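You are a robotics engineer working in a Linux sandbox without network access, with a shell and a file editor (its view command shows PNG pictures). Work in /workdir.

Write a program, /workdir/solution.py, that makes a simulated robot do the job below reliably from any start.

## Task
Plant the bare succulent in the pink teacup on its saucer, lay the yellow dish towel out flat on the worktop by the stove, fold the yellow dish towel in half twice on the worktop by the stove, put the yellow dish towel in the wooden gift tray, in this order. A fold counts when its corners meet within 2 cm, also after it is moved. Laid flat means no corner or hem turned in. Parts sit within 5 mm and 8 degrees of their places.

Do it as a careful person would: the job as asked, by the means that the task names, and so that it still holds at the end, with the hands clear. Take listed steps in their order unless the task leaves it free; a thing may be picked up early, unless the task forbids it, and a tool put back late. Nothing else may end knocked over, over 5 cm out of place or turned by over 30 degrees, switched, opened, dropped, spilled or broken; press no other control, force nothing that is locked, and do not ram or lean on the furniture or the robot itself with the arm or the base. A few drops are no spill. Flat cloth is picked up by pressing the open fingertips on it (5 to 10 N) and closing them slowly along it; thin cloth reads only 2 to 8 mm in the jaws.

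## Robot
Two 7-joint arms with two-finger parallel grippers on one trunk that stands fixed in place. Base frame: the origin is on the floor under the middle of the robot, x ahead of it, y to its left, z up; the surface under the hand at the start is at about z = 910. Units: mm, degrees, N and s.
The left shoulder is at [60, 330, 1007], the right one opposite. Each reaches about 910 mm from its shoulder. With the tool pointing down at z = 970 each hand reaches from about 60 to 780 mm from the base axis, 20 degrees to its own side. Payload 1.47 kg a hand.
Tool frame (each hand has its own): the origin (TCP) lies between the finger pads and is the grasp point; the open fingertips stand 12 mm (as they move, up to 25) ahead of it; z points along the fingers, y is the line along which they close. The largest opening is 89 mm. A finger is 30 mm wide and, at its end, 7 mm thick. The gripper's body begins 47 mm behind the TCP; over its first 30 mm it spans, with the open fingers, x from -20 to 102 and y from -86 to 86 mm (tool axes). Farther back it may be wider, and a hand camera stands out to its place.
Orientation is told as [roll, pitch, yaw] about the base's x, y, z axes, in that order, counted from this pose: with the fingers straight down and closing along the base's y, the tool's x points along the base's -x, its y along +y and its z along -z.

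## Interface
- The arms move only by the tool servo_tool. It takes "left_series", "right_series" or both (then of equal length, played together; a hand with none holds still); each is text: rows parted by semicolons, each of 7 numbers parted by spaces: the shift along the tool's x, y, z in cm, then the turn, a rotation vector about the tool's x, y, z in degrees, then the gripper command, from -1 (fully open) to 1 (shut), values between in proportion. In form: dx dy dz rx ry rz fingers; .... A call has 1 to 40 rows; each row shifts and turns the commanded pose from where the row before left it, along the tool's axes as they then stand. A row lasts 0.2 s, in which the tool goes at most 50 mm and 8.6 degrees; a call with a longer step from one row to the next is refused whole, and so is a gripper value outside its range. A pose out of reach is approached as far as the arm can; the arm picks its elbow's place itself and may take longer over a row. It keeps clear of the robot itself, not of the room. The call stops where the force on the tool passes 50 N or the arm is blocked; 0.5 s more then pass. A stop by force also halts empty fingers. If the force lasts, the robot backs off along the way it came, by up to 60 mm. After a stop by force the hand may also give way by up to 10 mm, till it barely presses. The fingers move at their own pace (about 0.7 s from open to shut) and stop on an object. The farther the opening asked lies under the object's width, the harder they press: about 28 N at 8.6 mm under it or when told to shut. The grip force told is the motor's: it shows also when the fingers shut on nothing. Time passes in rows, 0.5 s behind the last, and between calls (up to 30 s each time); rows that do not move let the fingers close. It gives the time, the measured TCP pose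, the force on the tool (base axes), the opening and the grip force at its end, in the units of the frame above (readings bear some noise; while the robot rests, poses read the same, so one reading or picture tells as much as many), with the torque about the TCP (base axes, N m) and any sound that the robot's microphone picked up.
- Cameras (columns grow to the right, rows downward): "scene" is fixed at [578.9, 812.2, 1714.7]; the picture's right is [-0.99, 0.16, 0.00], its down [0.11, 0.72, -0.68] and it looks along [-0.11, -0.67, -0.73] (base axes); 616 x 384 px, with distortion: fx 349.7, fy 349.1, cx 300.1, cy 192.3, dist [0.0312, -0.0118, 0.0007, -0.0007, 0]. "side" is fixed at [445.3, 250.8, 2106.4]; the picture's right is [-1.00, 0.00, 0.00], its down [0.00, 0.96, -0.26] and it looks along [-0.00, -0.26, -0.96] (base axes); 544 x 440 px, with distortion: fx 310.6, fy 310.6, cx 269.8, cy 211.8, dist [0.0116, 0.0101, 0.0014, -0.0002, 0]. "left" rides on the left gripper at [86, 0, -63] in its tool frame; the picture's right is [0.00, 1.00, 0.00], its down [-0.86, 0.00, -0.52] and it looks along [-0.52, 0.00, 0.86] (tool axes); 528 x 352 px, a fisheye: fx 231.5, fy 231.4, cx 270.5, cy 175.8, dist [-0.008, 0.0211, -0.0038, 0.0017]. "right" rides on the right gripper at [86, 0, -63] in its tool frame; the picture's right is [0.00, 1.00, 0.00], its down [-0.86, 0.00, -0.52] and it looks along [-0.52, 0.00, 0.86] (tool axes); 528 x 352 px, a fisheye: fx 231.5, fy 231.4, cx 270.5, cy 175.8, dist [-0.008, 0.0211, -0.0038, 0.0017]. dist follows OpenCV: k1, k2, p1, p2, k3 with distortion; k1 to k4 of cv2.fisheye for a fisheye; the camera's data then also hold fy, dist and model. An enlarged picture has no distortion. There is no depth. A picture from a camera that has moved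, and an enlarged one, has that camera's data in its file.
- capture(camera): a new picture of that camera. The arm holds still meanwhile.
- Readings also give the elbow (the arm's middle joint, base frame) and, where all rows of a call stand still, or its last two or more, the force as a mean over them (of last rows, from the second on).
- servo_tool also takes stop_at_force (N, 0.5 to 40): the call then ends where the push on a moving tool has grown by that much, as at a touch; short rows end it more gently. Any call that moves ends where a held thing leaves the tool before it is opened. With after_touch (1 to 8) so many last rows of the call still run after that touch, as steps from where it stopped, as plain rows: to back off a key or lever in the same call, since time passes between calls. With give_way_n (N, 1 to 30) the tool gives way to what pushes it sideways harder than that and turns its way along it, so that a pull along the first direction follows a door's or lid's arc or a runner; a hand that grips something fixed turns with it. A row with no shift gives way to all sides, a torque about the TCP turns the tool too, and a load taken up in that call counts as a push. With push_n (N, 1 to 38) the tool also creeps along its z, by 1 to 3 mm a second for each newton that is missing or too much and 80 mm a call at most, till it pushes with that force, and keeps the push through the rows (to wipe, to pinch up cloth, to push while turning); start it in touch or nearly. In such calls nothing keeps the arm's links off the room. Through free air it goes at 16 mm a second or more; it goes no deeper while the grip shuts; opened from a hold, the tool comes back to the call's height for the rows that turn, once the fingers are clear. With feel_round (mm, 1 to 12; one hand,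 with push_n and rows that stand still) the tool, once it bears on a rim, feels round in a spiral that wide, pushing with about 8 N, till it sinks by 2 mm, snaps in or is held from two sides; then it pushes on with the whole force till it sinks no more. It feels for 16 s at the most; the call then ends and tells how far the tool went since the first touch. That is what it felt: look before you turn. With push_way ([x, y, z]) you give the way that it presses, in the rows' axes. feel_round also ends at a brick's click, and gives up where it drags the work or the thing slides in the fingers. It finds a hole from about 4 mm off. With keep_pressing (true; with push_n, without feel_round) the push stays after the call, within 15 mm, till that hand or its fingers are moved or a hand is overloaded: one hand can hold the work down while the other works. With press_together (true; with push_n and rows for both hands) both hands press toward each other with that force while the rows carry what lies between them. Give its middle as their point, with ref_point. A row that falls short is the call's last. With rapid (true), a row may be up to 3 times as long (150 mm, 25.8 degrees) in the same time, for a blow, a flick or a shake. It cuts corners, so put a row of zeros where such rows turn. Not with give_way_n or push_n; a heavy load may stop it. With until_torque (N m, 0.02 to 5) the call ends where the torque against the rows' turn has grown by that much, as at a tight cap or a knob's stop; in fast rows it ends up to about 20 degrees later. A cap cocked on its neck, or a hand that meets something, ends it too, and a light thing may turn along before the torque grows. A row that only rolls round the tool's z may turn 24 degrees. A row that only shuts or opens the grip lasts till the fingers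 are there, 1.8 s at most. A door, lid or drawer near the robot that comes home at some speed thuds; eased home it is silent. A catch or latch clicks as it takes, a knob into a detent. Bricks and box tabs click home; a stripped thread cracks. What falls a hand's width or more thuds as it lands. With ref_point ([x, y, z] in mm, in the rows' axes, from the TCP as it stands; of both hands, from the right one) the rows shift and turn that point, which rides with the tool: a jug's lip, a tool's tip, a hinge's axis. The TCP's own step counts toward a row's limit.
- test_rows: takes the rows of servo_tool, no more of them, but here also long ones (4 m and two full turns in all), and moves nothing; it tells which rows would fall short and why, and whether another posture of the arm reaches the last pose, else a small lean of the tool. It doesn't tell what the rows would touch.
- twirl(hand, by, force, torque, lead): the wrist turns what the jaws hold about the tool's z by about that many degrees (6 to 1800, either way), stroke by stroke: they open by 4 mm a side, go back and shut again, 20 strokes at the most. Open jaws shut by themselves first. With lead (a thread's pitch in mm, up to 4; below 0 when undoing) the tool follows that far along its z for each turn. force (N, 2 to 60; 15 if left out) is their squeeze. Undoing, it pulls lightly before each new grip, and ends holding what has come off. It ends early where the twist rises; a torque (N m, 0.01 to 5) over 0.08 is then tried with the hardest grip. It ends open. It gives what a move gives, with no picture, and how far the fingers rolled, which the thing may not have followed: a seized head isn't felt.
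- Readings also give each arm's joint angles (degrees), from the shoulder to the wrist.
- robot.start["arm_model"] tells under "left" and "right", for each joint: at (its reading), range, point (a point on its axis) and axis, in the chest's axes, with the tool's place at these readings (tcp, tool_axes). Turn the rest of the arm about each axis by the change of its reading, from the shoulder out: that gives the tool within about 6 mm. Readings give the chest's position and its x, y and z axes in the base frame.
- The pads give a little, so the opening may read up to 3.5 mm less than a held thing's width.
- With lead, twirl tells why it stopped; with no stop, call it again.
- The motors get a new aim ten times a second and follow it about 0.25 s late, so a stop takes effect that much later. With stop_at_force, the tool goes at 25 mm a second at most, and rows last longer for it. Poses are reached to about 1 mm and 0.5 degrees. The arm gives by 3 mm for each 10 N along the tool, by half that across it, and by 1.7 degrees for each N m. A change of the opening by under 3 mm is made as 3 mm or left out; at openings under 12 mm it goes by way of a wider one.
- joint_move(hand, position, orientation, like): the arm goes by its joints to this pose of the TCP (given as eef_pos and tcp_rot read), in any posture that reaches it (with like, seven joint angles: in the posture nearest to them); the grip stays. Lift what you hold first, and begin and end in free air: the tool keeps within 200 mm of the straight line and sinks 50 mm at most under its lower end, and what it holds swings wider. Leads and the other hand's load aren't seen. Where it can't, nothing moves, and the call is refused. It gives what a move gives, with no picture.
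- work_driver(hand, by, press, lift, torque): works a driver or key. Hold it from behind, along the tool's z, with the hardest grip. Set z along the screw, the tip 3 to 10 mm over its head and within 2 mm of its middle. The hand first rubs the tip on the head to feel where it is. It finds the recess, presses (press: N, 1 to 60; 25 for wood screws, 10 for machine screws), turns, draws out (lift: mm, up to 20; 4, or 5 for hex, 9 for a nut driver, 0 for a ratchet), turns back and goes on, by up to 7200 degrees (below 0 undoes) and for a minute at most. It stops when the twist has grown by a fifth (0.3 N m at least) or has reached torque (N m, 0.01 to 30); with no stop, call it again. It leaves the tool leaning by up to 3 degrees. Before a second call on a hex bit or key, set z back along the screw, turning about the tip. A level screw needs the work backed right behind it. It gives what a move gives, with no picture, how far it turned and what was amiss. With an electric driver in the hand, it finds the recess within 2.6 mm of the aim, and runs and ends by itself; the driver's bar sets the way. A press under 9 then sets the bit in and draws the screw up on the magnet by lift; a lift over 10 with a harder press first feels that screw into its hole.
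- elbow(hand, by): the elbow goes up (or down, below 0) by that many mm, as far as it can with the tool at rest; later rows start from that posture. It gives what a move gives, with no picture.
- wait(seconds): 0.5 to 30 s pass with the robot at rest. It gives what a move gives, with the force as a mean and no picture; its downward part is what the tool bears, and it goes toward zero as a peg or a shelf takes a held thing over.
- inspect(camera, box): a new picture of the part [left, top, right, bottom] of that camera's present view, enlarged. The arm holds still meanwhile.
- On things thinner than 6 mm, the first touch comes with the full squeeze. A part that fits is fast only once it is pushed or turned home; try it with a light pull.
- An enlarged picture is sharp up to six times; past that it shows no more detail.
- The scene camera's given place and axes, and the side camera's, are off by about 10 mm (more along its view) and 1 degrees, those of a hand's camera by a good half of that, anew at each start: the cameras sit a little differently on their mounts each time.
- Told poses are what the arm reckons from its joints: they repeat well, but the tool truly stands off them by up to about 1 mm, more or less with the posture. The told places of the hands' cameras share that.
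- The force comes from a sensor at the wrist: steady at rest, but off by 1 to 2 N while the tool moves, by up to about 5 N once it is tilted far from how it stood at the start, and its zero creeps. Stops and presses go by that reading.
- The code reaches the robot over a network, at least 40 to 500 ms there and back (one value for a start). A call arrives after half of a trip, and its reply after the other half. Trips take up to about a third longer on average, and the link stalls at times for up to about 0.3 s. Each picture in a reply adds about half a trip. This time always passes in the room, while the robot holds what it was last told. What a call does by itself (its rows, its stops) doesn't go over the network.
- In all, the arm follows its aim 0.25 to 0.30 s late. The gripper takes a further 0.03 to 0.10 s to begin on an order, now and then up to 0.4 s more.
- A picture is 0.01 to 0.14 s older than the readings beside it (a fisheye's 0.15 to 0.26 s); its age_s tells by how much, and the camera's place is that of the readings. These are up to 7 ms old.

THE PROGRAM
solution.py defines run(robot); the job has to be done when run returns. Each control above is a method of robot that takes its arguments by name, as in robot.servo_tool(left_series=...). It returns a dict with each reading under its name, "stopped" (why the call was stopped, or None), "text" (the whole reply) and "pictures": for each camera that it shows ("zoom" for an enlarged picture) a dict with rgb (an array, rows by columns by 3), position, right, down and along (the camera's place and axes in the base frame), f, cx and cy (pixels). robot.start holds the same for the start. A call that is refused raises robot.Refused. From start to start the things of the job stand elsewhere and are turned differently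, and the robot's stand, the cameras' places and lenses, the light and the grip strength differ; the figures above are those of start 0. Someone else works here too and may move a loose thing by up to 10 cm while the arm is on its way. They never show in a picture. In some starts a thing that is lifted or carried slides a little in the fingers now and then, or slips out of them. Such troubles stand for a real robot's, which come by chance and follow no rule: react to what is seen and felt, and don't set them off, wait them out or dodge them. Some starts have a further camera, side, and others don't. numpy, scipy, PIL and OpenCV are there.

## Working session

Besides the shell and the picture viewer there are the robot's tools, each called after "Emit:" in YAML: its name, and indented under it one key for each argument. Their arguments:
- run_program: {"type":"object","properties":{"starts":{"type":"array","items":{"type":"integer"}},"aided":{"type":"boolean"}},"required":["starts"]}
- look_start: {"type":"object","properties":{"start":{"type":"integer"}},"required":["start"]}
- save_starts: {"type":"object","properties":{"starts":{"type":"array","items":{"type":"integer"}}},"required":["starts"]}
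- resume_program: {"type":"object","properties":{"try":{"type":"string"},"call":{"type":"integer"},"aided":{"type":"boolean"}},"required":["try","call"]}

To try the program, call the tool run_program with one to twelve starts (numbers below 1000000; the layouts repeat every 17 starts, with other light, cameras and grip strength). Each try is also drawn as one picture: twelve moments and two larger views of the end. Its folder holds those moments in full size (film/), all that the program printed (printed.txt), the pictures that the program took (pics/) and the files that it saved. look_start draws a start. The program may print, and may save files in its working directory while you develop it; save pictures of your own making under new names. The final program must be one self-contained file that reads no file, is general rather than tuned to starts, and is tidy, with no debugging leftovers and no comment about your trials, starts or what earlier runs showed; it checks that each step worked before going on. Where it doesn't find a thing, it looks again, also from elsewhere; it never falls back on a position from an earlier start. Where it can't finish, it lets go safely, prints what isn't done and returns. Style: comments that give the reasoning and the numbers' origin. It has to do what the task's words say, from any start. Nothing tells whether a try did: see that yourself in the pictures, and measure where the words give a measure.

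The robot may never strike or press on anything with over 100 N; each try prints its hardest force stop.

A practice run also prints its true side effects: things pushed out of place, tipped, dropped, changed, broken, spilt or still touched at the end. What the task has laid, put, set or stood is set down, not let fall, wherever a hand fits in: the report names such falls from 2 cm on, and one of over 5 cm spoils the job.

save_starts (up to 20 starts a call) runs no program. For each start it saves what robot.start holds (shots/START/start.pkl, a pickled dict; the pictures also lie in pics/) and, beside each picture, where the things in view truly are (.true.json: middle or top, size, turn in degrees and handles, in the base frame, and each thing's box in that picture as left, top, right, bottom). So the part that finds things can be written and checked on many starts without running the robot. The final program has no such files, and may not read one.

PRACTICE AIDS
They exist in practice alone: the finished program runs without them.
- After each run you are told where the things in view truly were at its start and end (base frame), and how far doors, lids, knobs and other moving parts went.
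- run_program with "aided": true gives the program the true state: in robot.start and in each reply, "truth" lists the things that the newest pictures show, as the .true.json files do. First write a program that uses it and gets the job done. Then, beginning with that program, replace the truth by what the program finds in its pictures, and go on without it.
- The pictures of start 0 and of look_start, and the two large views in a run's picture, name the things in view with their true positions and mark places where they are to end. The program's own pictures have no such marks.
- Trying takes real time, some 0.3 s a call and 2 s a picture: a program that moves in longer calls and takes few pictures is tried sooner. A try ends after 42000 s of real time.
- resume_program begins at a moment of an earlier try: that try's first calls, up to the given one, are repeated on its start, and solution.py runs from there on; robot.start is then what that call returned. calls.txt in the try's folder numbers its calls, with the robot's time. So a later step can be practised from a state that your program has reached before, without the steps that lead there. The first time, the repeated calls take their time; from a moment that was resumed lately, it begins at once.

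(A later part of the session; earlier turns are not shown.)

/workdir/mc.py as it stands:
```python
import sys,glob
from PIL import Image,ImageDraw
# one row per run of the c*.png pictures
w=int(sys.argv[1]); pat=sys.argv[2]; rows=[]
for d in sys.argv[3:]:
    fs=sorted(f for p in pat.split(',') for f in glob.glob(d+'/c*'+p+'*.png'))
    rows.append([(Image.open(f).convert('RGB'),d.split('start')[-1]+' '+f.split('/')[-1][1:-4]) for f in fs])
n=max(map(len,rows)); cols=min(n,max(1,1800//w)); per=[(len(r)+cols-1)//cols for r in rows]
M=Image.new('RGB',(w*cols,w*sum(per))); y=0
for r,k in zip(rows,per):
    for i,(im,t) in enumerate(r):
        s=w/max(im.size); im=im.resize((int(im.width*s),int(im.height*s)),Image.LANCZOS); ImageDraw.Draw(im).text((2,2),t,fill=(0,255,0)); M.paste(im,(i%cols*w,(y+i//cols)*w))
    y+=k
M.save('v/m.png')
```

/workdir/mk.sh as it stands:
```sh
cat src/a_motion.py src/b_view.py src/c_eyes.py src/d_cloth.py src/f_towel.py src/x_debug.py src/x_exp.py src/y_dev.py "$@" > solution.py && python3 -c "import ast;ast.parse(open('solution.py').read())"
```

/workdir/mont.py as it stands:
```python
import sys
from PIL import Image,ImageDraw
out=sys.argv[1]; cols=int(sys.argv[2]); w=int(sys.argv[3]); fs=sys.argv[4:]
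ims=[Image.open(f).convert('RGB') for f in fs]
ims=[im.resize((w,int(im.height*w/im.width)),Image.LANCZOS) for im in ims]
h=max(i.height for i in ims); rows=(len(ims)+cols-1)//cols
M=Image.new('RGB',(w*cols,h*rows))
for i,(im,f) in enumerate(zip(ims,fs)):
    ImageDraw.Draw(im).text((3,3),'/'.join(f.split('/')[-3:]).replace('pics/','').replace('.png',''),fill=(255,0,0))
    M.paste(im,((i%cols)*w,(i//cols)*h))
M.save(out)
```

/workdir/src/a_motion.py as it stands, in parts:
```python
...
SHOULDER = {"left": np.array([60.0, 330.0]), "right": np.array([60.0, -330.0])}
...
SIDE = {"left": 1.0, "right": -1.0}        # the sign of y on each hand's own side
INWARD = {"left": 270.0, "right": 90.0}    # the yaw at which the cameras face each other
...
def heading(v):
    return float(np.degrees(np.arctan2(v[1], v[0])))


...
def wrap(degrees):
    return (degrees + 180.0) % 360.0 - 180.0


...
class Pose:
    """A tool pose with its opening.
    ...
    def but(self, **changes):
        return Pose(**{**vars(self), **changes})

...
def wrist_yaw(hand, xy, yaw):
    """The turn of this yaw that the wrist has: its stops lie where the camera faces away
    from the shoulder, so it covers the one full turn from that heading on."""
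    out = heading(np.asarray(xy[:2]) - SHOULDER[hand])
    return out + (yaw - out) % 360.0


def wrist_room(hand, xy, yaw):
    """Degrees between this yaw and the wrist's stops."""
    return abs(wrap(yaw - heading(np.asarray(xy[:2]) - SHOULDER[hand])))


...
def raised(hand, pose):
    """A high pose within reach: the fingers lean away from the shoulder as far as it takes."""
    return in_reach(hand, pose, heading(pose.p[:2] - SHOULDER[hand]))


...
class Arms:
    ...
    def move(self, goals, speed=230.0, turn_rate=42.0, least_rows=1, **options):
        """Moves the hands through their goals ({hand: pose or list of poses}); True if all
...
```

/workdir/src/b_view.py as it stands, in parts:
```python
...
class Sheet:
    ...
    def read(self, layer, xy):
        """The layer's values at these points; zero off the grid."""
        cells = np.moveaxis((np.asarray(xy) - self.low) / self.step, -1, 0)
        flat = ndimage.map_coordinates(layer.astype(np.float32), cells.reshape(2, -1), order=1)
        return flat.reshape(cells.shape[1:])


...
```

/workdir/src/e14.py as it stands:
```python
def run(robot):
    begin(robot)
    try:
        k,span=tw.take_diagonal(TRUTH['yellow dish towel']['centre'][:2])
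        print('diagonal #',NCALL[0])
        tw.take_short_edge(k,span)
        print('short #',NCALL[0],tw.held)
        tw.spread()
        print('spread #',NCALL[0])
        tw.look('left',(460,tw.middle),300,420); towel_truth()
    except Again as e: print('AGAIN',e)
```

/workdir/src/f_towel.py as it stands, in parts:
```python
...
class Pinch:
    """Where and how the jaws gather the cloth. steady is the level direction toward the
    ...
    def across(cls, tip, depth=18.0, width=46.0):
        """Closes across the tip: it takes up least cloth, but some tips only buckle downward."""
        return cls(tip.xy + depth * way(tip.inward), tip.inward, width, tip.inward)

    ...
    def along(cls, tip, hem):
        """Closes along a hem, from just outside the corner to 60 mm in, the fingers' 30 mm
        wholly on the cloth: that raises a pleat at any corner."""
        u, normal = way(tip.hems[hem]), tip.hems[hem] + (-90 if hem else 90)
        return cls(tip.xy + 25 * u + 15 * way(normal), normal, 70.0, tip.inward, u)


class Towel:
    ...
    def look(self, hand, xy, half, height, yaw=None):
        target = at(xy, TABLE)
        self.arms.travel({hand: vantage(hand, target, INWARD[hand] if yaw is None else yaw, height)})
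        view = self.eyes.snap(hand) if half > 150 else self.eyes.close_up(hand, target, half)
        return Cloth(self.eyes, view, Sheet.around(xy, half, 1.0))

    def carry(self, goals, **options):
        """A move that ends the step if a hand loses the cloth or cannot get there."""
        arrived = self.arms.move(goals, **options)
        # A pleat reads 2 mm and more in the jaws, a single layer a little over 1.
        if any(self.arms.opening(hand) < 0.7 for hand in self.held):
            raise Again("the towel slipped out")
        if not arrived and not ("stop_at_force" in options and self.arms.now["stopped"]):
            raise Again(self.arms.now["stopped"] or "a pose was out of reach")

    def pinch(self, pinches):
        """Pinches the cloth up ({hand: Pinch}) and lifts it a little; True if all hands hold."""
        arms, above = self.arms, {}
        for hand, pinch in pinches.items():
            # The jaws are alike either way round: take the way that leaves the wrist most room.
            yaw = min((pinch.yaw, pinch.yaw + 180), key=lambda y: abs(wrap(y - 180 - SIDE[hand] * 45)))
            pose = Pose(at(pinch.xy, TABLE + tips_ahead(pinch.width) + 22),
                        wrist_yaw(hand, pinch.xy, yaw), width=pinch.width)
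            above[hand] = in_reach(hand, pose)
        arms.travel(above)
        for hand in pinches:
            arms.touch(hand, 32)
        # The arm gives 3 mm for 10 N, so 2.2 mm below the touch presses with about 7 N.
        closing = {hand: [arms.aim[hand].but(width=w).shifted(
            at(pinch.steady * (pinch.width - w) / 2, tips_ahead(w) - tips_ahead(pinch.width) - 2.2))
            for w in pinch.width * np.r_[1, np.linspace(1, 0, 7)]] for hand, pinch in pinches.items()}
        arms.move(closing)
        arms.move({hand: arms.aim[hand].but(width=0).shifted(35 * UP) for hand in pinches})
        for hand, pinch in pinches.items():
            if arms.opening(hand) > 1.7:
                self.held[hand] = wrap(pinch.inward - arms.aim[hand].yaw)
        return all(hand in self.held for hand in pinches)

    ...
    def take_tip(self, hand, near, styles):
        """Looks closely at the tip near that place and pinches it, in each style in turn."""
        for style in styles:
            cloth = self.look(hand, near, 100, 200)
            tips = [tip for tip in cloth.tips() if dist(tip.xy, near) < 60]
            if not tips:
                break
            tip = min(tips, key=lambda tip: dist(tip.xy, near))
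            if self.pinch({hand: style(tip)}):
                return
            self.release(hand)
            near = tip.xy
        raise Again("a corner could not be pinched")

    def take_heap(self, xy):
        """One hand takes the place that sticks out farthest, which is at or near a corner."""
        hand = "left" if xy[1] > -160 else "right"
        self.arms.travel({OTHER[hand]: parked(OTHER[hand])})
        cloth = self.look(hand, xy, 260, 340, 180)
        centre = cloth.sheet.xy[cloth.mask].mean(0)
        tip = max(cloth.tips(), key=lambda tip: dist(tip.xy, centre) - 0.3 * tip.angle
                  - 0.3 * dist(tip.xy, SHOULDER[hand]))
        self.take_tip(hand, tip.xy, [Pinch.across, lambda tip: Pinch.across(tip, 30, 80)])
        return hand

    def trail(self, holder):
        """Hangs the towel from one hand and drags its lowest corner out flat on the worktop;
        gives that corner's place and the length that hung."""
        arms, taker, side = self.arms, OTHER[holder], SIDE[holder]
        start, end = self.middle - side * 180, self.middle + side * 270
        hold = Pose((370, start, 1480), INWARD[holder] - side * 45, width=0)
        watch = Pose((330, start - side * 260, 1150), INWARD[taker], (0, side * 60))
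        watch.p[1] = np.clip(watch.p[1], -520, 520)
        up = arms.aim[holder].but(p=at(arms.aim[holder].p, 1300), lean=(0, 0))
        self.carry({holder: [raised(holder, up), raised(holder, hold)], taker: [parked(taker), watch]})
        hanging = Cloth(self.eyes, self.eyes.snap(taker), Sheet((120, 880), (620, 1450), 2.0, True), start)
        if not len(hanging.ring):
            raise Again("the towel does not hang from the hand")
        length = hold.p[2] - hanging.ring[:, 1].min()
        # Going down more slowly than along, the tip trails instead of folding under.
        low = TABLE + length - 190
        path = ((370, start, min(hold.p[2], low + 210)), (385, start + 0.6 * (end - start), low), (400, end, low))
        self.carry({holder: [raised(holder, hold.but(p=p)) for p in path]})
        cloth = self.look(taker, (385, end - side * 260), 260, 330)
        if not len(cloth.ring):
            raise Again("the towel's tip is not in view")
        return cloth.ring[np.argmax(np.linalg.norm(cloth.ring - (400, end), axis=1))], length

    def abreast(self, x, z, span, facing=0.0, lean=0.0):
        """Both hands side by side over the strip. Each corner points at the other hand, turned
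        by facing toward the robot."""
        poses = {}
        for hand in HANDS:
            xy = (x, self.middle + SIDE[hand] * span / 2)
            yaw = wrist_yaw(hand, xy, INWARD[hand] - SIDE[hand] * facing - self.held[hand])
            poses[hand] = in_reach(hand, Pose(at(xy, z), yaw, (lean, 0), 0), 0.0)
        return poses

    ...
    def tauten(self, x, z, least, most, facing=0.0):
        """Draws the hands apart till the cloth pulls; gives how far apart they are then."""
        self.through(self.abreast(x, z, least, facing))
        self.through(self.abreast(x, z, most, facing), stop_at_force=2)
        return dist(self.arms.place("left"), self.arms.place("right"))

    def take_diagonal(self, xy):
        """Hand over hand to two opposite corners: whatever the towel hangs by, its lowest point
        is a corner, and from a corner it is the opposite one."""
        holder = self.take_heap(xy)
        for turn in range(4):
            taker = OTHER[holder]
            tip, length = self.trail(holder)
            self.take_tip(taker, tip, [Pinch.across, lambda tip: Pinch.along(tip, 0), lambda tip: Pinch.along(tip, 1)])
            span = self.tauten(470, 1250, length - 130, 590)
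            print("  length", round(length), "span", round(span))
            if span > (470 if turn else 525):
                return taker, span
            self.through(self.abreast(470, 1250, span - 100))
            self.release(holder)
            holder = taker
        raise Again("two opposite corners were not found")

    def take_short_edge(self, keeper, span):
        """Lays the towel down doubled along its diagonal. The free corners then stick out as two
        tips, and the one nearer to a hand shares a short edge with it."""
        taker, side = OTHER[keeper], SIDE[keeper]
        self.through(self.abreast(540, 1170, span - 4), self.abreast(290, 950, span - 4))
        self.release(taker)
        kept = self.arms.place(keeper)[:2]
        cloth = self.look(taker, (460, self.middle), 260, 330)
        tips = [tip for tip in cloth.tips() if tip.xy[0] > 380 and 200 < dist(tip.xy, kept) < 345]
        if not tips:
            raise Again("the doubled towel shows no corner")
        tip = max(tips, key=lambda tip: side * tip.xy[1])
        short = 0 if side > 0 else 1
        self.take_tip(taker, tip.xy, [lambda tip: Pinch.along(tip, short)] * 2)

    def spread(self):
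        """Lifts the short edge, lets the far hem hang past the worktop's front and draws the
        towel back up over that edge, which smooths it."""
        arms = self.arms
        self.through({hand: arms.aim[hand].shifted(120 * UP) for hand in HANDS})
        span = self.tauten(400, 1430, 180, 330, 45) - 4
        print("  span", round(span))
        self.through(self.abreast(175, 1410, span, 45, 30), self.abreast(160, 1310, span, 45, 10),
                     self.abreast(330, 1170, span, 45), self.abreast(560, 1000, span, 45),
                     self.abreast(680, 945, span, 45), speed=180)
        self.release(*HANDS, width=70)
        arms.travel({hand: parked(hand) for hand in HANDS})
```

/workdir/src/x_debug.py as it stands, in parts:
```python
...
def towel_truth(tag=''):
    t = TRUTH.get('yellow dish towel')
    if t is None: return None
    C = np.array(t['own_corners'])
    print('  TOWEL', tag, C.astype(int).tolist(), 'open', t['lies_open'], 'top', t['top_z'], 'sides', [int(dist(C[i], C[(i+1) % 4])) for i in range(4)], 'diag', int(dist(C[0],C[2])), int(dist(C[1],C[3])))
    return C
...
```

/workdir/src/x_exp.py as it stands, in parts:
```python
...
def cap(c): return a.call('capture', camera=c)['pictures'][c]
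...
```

```bash
cd /workdir; python3 mc.py 180 '' runs/020_start{4,14,3,7}
```

```text
(no output)
```

View /workdir/v/m.png

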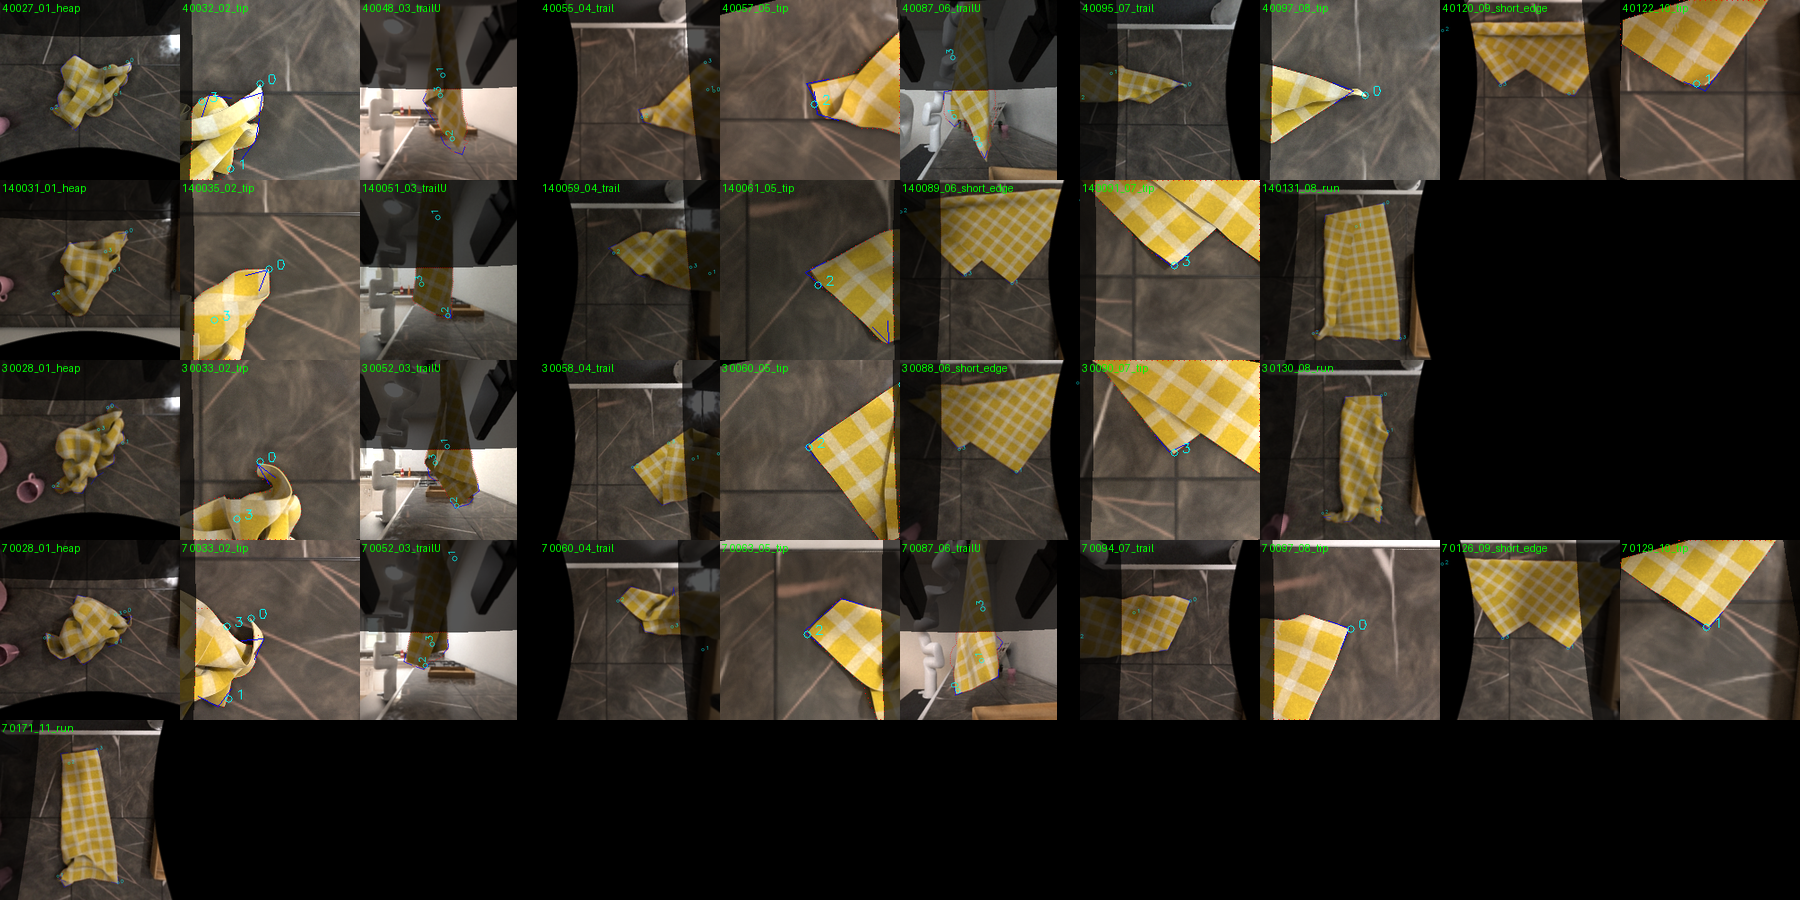

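```bash
cd /workdir && ls runs/020_start14/film | tr '\n' ' '; python3 mont.py v/m.png 3 600 runs/020_start{14,3,7}/c*run.png runs/020_start14/film/{09,10,11}*
```

```text
00_0s.png 01_13s.png 02_18s.png 03_36s.png 04_52s.png 05_65s.png 06_70s.png 07_85s.png 08_99s.png 09_112s.png 10_121s.png 11_132s.png 
```

View /workdir/v/m.png

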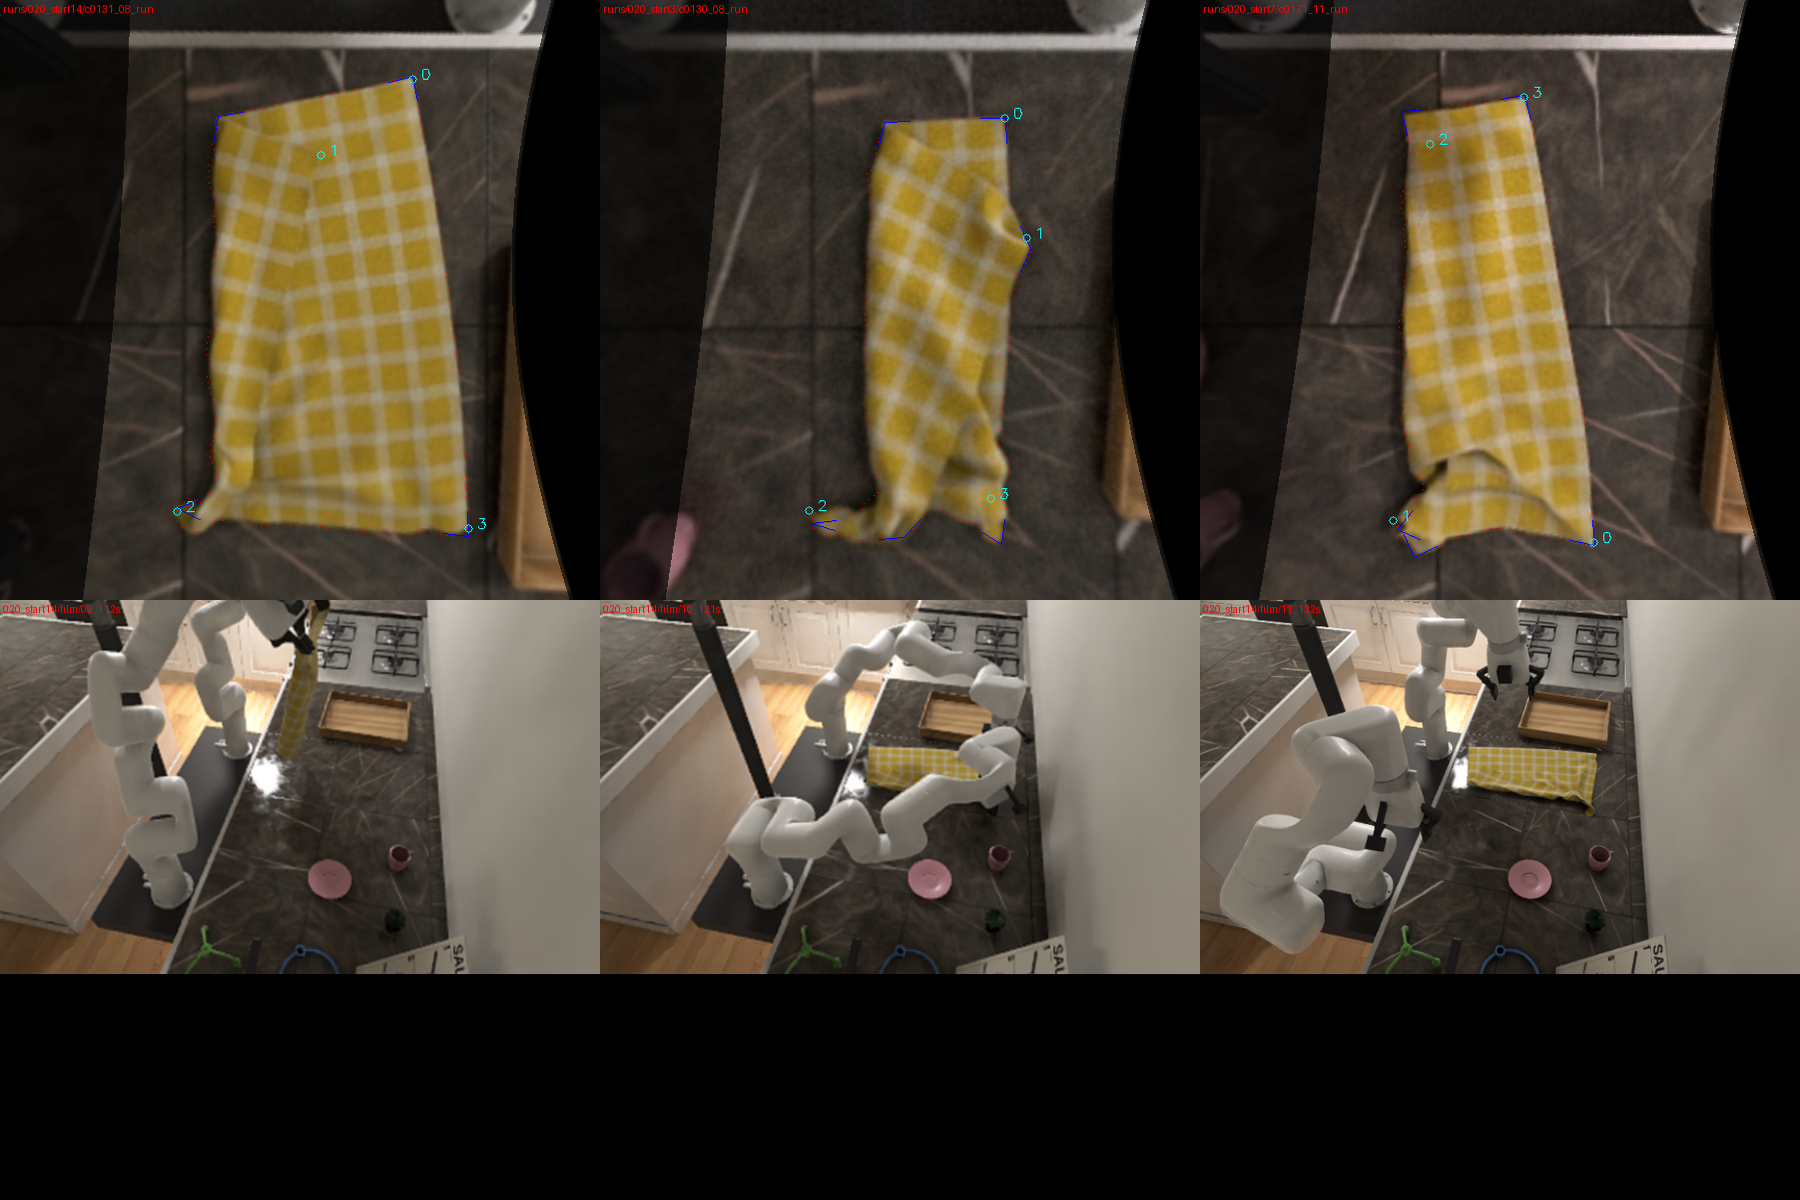

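```bash
cd /workdir && python3 - <<'E'
p='src/f_towel.py'; s=open(p).read()
def rep(a,b):
    global s
    assert a in s,a
    s=s.replace(a,b)
rep('''            # The jaws are alike either way round: take the way that leaves the wrist most room.
            yaw = min((pinch.yaw, pinch.yaw + 180), key=lambda y: abs(wrap(y - 180 - SIDE[hand] * 45)))
''','''            yaw = pinch.yaw + (180 if wrist_room(hand, pinch.xy, pinch.yaw) < 20 else 0)
''')
rep('''        arrived = self.arms.move(goals, **options)
''','''        goals = {hand: [raised(hand, pose) for pose in poses] for hand, poses in goals.items()}
        arrived = self.arms.move(goals, **options)
''')
rep('''            if self.pinch({hand: style(tip)}):
                return
''','''            if self.pinch({hand: style(tip)}):
                return tip
''')
rep('''        return hand

    def trail''','''        self.held[hand] = 0.0  # a bunched grip has no way that it must face
        return hand

    def facing(self, hand, xy, inward):
        """The yaw that points the held corner's cloth this way, as far as the wrist allows."""
        out = heading(np.asarray(xy[:2]) - SHOULDER[hand])
        return float(np.clip(180 + wrap(inward - self.held[hand] - 180), out + 20, out + 340))

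    def trail''')
rep("hold = Pose((370, start, 1480), INWARD[holder] - side * 45, width=0)","hold = Pose((370, start, 1480), self.facing(holder, (370, start), INWARD[holder]), width=0)")
rep("[raised(holder, up), raised(holder, hold)]","[up, hold]")
rep("[raised(holder, hold.but(p=p)) for p in path]","[hold.but(p=p) for p in path]")
rep("wrist_yaw(hand, xy, INWARD[hand] - SIDE[hand] * facing - self.held[hand])","self.facing(hand, xy, INWARD[hand] - SIDE[hand] * facing)")
rep("stop_at_force=2)","stop_at_force=2.5)")
rep('''            self.take_tip(taker, tip, [Pinch.across, lambda tip: Pinch.along(tip, 0), lambda tip: Pinch.along(tip, 1)])
''','''            hem = 0 if taker == "right" else 1  # the one that keeps the wrist from its stops
            square = lambda tip: 72 < tip.angle < 108
            tip = self.take_tip(taker, tip, [lambda tip: Pinch.along(tip, hem) if square(tip) else Pinch.across(tip),
                                             lambda tip: Pinch.along(tip, 1 - hem)])
''')
rep('''            print("  length", round(length), "span", round(span))
            if span > (470 if turn else 525):''','''            print("  length", round(length), "span", round(span), "angle", round(tip.angle))
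            if span > 450 and square(tip):''')
rep("self.abreast(540, 1170, span - 4), self.abreast(290, 950, span - 4)","self.abreast(510, 1170, span - 4), self.abreast(260, 960, span - 4)")
rep("tip.xy[0] > 380","tip.xy[0] > 350")
rep("cloth = self.look(taker, (460, self.middle), 260, 330)","cloth = self.look(taker, (420, self.middle + side * 40), 260, 330)")
rep("length - 130, 590","length - 160, 590")
rep('''        print("  span", round(span))
''','''        print("  span", round(span)); cap('scene'); towel_truth('hang')
''')
open(p,'w').write(s)
E
sh mk.sh src/e14.py
```

```text
(no output)
```

Emit:
run_program:
  starts: [4,14,3,7,13,15]
  aided: true

```text
start 4: the program ran to its end; ended at 173 s after 85 calls; force stops 0; side effects: gift towel is still touched; picture: runs/021_start4/film.png
truly, at the start (base frame, mm): small pink saucer middle [536.0, -353.0, 919.0], turned -81.0 degrees; pink teacup middle [663.0, -267.0, 936.0], turned -63.0 degrees; bare succulent middle [684.0, -448.0, 945.0], turned -152.0 degrees; yellow dish towel middle [559.0, -6.0, 933.0], its own corners [[477.0, 102.0, 922.0], [572.0, 69.0, 923.0], [613.0, -117.0, 911.0], [497.0, 37.0, 946.0]], 19% lying open; worktop by the stove top [510.0, 0.0, 910.0], turned -90.0 degrees; tray top [535.0, 471.0, 917.0], turned -83.0 degrees
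truly, at the end (base frame, mm): small pink saucer middle [536.0, -353.0, 919.0], turned -81.0 degrees; pink teacup middle [663.0, -267.0, 936.0], turned -63.0 degrees; bare succulent middle [684.0, -448.0, 945.0], turned -152.0 degrees; yellow dish towel middle [199.0, 107.0, 1195.0], its own corners [[188.0, 261.0, 975.0], [208.0, -48.0, 976.0], [253.0, -7.0, 1406.0], [229.0, 218.0, 1379.0]], 14% lying open; worktop by the stove top [510.0, 0.0, 910.0], turned -90.0 degrees; tray top [535.0, 471.0, 917.0], turned -83.0 degrees
truly, parts that move: cooker oven dial turns from 0 (shut) to 260 (open) degrees: 0 at the start, 0 to 0 on the way, 0 at the end
cy 100
  PINCH t32+10 #22 l [501.  93.] y138 w46>12.8 g28 True
  PINCH t57+8 #34 r [346. 181.] y117 w70>2.5 g28 True
  length 510 span 444 angle 88
  PINCH t86+15 #50 l [443.  83.] y242 w46>2.0 g24 True
  length 532 span 546 angle 43
  PINCH t125+9 #66 r [440.  55.] y161 w70>3.2 g4 True
  length 486 span 547 angle 80
diagonal # 68
  PINCH t152+11 #79 l [443. -23.] y132 w70>2.8 g12 True
short # 79 {'right': -50.150945294275914, 'left': 43.19532674140132}
  span 217
  TOWEL hang [[387, 261, 992], [390, -46, 990], [431, -10, 1425], [423, 219, 1397]] open 0.13 top 1436.0 sides [307, 438, 230, 408] diag 512 486
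  SHORT of {'left': (array([680. , 208.3, 945. ]), 181.80467325859868), 'right': (array([680. ,  -8.3, 945. ]), 185.1509452942759)} every row is in reach elbows [109.9, 406.8, 1290.0] [61.0, -294.1, 1302.1]
AGAIN a pose was out of reach

start 14: the program ran to its end; ended at 152 s after 69 calls; force stops 0; side effects: gift towel is still touched; picture: runs/021_start14/film.png
truly, at the start (base frame, mm): small pink saucer middle [530.0, -300.0, 919.0], turned -102.0 degrees; pink teacup middle [710.0, -205.0, 936.0], turned 29.0 degrees; bare succulent middle [694.0, -392.0, 945.0], turned -165.0 degrees; yellow dish towel middle [658.0, 31.0, 936.0], its own corners [[548.0, 137.0, 911.0], [660.0, 102.0, 911.0], [727.0, -74.0, 911.0], [605.0, 76.0, 954.0]], 19% lying open; worktop by the stove top [510.0, 0.0, 910.0], turned -90.0 degrees; tray top [566.0, 410.0, 917.0], turned -92.0 degrees; green trellis dome middle [308.0, -550.0, 948.0], turned -90.0 degrees; sweet pea seedling middle [257.0, -670.0, 951.0], turned -90.0 degrees; sweet pea seedling middle [257.0, -742.0, 951.0], turned -90.0 degrees; old red saucepan middle [402.0, -675.0, 962.0], turned -90.0 degrees; sweet pea seedling middle [257.0, -814.0, 951.0], turned -90.0 degrees
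truly, at the end (base frame, mm): small pink saucer middle [530.0, -300.0, 919.0], turned -102.0 degrees; pink teacup middle [710.0, -205.0, 936.0], turned 29.0 degrees; bare succulent middle [694.0, -392.0, 945.0], turned -165.0 degrees; yellow dish towel middle [181.0, 69.0, 1202.0], its own corners [[199.0, 171.0, 1395.0], [222.0, -21.0, 1376.0], [233.0, -30.0, 990.0], [237.0, 182.0, 1008.0]], 12% lying open; worktop by the stove top [510.0, 0.0, 910.0], turned -90.0 degrees; tray top [566.0, 410.0, 917.0], turned -92.0 degrees
truly, parts that move: cooker oven dial turns from 0 (shut) to 260 (open) degrees: 0 at the start, 0 to 0 on the way, 0 at the end
cy 79
  PINCH t35+11 #22 l [563. 122.] y308 w46>2.3 g26 True
  PINCH t60+15 #34 r [390.  55.] y70 w46>2.9 g28 True
  length 425 span 470 angle 110
  PINCH t102+10 #50 l [346. 180.] y223 w70>2.9 g14 True
  length 394 span 489 angle 72
diagonal # 52
  PINCH t130+12 #63 r [421. 198.] y231 w70>3.1 g12 True
short # 63 {'left': 54.189751730557475, 'right': -42.83570231871619}
  span 187
  TOWEL hang [[424, 174, 1414], [422, -23, 1395], [431, -52, 1006], [458, 163, 1026]] open 0.12 top 1430.0 sides [197, 390, 217, 389] diag 466 414
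  SHORT of {'left': (array([680. , 172.7, 945. ]), 170.81024826944252), 'right': (array([680. , -13.8, 945. ]), 177.8357023187162)} every row is in reach elbows [3.1, 396.0, 1291.9] [64.9, -287.1, 1300.9]
AGAIN a pose was out of reach

start 3: the program ran to its end; ended at 191 s after 82 calls; force stops 0; side effects: none; picture: runs/021_start3/film.png
truly, at the start (base frame, mm): small pink saucer middle [609.0, -307.0, 919.0], turned -119.0 degrees; pink teacup middle [682.0, -174.0, 936.0], turned 177.0 degrees; bare succulent middle [657.0, -434.0, 945.0], turned 106.0 degrees; yellow dish towel middle [588.0, -21.0, 935.0], its own corners [[465.0, 30.0, 925.0], [568.0, 74.0, 912.0], [693.0, -127.0, 911.0], [529.0, 4.0, 932.0]], 20% lying open; worktop by the stove top [510.0, 0.0, 910.0], turned -90.0 degrees; tray top [496.0, 391.0, 917.0], turned -96.0 degrees; green trellis dome middle [308.0, -550.0, 948.0], turned -90.0 degrees; blue trellis hoop middle [526.0, -550.0, 918.0], turned -90.0 degrees; wooden gift tray middle [496.0, 391.0, 930.0], turned -96.0 degrees
truly, at the end (base frame, mm): small pink saucer middle [609.0, -307.0, 919.0], turned -119.0 degrees; pink teacup middle [682.0, -174.0, 936.0], turned 177.0 degrees; bare succulent middle [657.0, -434.0, 945.0], turned 106.0 degrees; yellow dish towel middle [470.0, 45.0, 911.0], its own corners [[694.0, 182.0, 911.0], [694.0, -104.0, 913.0], [248.0, -118.0, 915.0], [245.0, 197.0, 912.0]], 98% lying open; worktop by the stove top [510.0, 0.0, 910.0], turned -90.0 degrees; tray top [496.0, 391.0, 917.0], turned -96.0 degrees; green trellis dome middle [308.0, -550.0, 948.0], turned -90.0 degrees; sweet pea seedling middle [257.0, -670.0, 951.0], turned -90.0 degrees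; blue trellis hoop middle [526.0, -550.0, 918.0], turned -90.0 degrees; sweet pea seedling middle [257.0, -742.0, 951.0], turned -90.0 degrees; old red saucepan middle [402.0, -675.0, 962.0], turned -90.0 degrees
truly, parts that move: cooker oven dial turns from 0 (shut) to 260 (open) degrees: 0 at the start, 0 to 0 on the way, 0 at the end
cy 50
  PINCH t31+14 #22 l [480.  41.] y41 w46>0.8 g26 False
  PINCH t55+16 #31 l [509.  44.] y-11 w80>15.5 g27 True
  PINCH t92+13 #44 r [292.  65.] y236 w46>2.4 g28 True
  length 356 span 421 angle 56
  PINCH t130+8 #60 l [320.  58.] y245 w70>12.7 g26 True
  length 501 span 510 angle 76
diagonal # 62
  PINCH t157+11 #73 r [429. 161.] y229 w70>14.4 g26 True
short # 73 {'left': 51.72702975040215, 'right': -42.021810251320346}
  span 208
  TOWEL hang [[422, 159, 1408], [422, -63, 1421], [400, -106, 995], [400, 186, 1000]] open 0.13 top 1435.0 sides [222, 428, 292, 409] diag 491 489
spread # 80
  TOWEL  [[694, 182, 911], [694, -104, 913], [248, -118, 915], [245, 197, 912]] open 0.98 top 929.0 sides [286, 446, 315, 449] diag 537 540

start 7: the program ran to its end; ended at 82 s after 40 calls; force stops 0; side effects: gift towel is still touched; picture: runs/021_start7/film.png
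truly, at the start (base frame, mm): small pink saucer middle [514.0, -314.0, 919.0], turned -150.0 degrees; pink teacup middle [670.0, -246.0, 936.0], turned 99.0 degrees; bare succulent middle [644.0, -418.0, 945.0], turned 96.0 degrees; yellow dish towel middle [607.0, -28.0, 936.0], its own corners [[554.0, 73.0, 924.0], [644.0, 48.0, 928.0], [630.0, -159.0, 911.0], [563.0, 46.0, 941.0]], 18% lying open; worktop by the stove top [510.0, 0.0, 910.0], turned -90.0 degrees; tray top [516.0, 366.0, 917.0], turned -96.0 degrees; green trellis dome middle [308.0, -550.0, 948.0], turned -90.0 degrees; sweet pea seedling middle [257.0, -670.0, 951.0], turned -90.0 degrees; sweet pea seedling middle [257.0, -742.0, 951.0], turned -90.0 degrees; old red saucepan middle [402.0, -675.0, 962.0], turned -90.0 degrees; sweet pea seedling middle [257.0, -814.0, 951.0], turned -90.0 degrees
truly, at the end (base frame, mm): small pink saucer middle [514.0, -314.0, 919.0], turned -150.0 degrees; pink teacup middle [670.0, -246.0, 936.0], turned 99.0 degrees; bare succulent middle [644.0, -418.0, 945.0], turned 96.0 degrees; yellow dish towel middle [276.0, 39.0, 922.0], its own corners [[234.0, 289.0, 913.0], [384.0, 184.0, 913.0], [278.0, -215.0, 926.0], [406.0, -78.0, 927.0]], 41% lying open; worktop by the stove top [510.0, 0.0, 910.0], turned -90.0 degrees; tray top [516.0, 366.0, 917.0], turned -96.0 degrees; green trellis dome middle [308.0, -550.0, 948.0], turned -90.0 degrees; blue trellis hoop middle [526.0, -550.0, 918.0], turned -90.0 degrees
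cy 25
  PINCH t32+10 #22 l [590.  71.] y301 w46>4.4 g20 True
  PINCH t56+8 #34 r [364. -25.] y114 w70>4.1 g4 True
  length 399 span 456 angle 100
diagonal # 36
AGAIN the doubled towel shows no corner

start 13: the program ran to its end; ended at 122 s after 56 calls; force stops 0; side effects: none; picture: runs/021_start13/film.png
truly, at the start (base frame, mm): small pink saucer middle [445.0, -308.0, 919.0], turned 28.0 degrees; pink teacup middle [651.0, -232.0, 936.0], turned -117.0 degrees; bare succulent middle [714.0, -408.0, 945.0], turned 171.0 degrees; yellow dish towel middle [602.0, -50.0, 932.0], its own corners [[566.0, 96.0, 932.0], [646.0, 34.0, 911.0], [612.0, -161.0, 911.0], [607.0, -49.0, 967.0]], 21% lying open; worktop by the stove top [510.0, -100.0, 910.0], turned -90.0 degrees; tray top [602.0, 372.0, 917.0], turned -85.0 degrees; green trellis dome middle [308.0, -650.0, 948.0], turned -90.0 degrees; sweet pea seedling middle [257.0, -770.0, 951.0], turned -90.0 degrees; sweet pea seedling middle [257.0, -842.0, 951.0], turned -90.0 degrees; old red saucepan middle [402.0, -775.0, 962.0], turned -90.0 degrees; blue trellis hoop middle [526.0, -650.0, 918.0], turned -90.0 degrees
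truly, at the end (base frame, mm): small pink saucer middle [445.0, -308.0, 919.0], turned 28.0 degrees; pink teacup middle [651.0, -232.0, 936.0], turned -117.0 degrees; bare succulent middle [714.0, -408.0, 945.0], turned 171.0 degrees; yellow dish towel middle [500.0, 36.0, 916.0], its own corners [[247.0, 145.0, 911.0], [406.0, -71.0, 921.0], [699.0, -101.0, 911.0], [696.0, 166.0, 911.0]], 72% lying open; worktop by the stove top [510.0, -100.0, 910.0], turned -90.0 degrees; tray top [602.0, 372.0, 917.0], turned -85.0 degrees; green trellis dome middle [308.0, -650.0, 948.0], turned -90.0 degrees
truly, parts that move: cooker oven dial turns from 0 (shut) to 260 (open) degrees: 0 at the start, 0 to 0 on the way, 0 at the end
cy 34
  PINCH t32+14 #22 l [574.  83.] y297 w46>2.0 g14 True
  PINCH t60+10 #34 r [363.  83.] y137 w70>13.9 g21 True
  length 554 span 540 angle 85
diagonal # 36
  PINCH t86+12 #47 l [408. -92.] y132 w70>3.3 g22 True
short # 47 {'right': -47.2391342481059, 'left': 43.16705664461216}
  span 211
  TOWEL hang [[410, 110, 991], [437, -104, 1095], [425, -78, 1422], [412, 142, 1413]] open 0.12 top 1433.0 sides [239, 328, 220, 423] diag 470 402
spread # 54
  TOWEL  [[247, 145, 911], [406, -71, 921], [699, -101, 911], [696, 166, 911]] open 0.72 top 941.0 sides [268, 294, 267, 449] diag 514 374

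start 15: the program ran to its end; ended at 218 s after 88 calls; force stops 0; side effects: none; picture: runs/021_start15/film.png
truly, at the start (base frame, mm): small pink saucer middle [486.0, -186.0, 919.0], turned -130.0 degrees; pink teacup middle [701.0, -228.0, 936.0], turned -105.0 degrees; bare succulent middle [704.0, -326.0, 945.0], turned 126.0 degrees; yellow dish towel middle [654.0, -12.0, 933.0], its own corners [[543.0, 88.0, 917.0], [650.0, 83.0, 927.0], [745.0, -106.0, 911.0], [625.0, 52.0, 961.0]], 21% lying open; worktop by the stove top [510.0, 0.0, 910.0], turned -90.0 degrees; tray top [616.0, 467.0, 917.0], turned -94.0 degrees; green trellis dome middle [308.0, -550.0, 948.0], turned -90.0 degrees; sweet pea seedling middle [257.0, -670.0, 951.0], turned -90.0 degrees; old red saucepan middle [402.0, -675.0, 962.0], turned -90.0 degrees; sweet pea seedling middle [257.0, -742.0, 951.0], turned -90.0 degrees; sweet pea seedling middle [257.0, -814.0, 951.0], turned -90.0 degrees; beaded cane middle [462.0, -895.0, 1060.0], turned -90.0 degrees; blue trellis hoop middle [526.0, -550.0, 918.0], turned -90.0 degrees; beaded cane middle [462.0, -945.0, 1060.0], turned -90.0 degrees; yellow ball finial middle [252.0, -882.0, 929.0], turned -90.0 degrees; beaded cane middle [462.0, -995.0, 1060.0], turned -90.0 degrees
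truly, at the end (base frame, mm): small pink saucer middle [486.0, -186.0, 919.0], turned -130.0 degrees; pink teacup middle [701.0, -228.0, 936.0], turned -105.0 degrees; bare succulent middle [704.0, -326.0, 945.0], turned 126.0 degrees; yellow dish towel middle [576.0, 85.0, 916.0], its own corners [[376.0, 254.0, 912.0], [683.0, 305.0, 911.0], [608.0, -120.0, 926.0], [569.0, -37.0, 912.0]], 68% lying open; worktop by the stove top [510.0, 0.0, 910.0], turned -90.0 degrees; tray top [616.0, 467.0, 917.0], turned -94.0 degrees; green trellis dome middle [308.0, -550.0, 948.0], turned -90.0 degrees; sweet pea seedling middle [257.0, -670.0, 951.0], turned -90.0 degrees; blue trellis hoop middle [526.0, -550.0, 918.0], turned -90.0 degrees; old red saucepan middle [402.0, -675.0, 962.0], turned -90.0 degrees
cy 100
  PINCH t38+12 #22 l [577.  69.] y305 w46>4.7 g19 True
  PINCH t65+13 #34 r [449.  63.] y172 w70>3.6 g28 True
  length 356 span 387 angle 99
  PINCH t106+11 #50 l [424. 148.] y231 w70>13.7 g27 True
  length 428 span 440 angle 82
  PINCH t145+11 #66 r [376. 137.] y113 w70>13.0 g24 True
  length 503 span 450 angle 86
diagonal # 68
  PINCH t174+14 #79 l [365.  87.] y119 w70>2.5 g28 True
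short # 79 {'right': -47.32139020797109, 'left': 42.7089050861841}
  span 326
  TOWEL hang [[370, 272, 1136], [416, 266, 1411], [400, -114, 1354], [453, -26, 1274]] open 0.14 top 1438.0 sides [278, 384, 130, 338] diag 444 324
spread # 86
  TOWEL  [[376, 254, 912], [683, 305, 911], [608, -120, 926], [569, -37, 912]] open 0.68 top 954.0 sides [311, 431, 92, 349] diag 440 360
```

```bash
cd /workdir; python3 mc.py 225 'tip,edge,run' runs/021_start{4,14,3,7,13,15}
```

```text
(no output)
```

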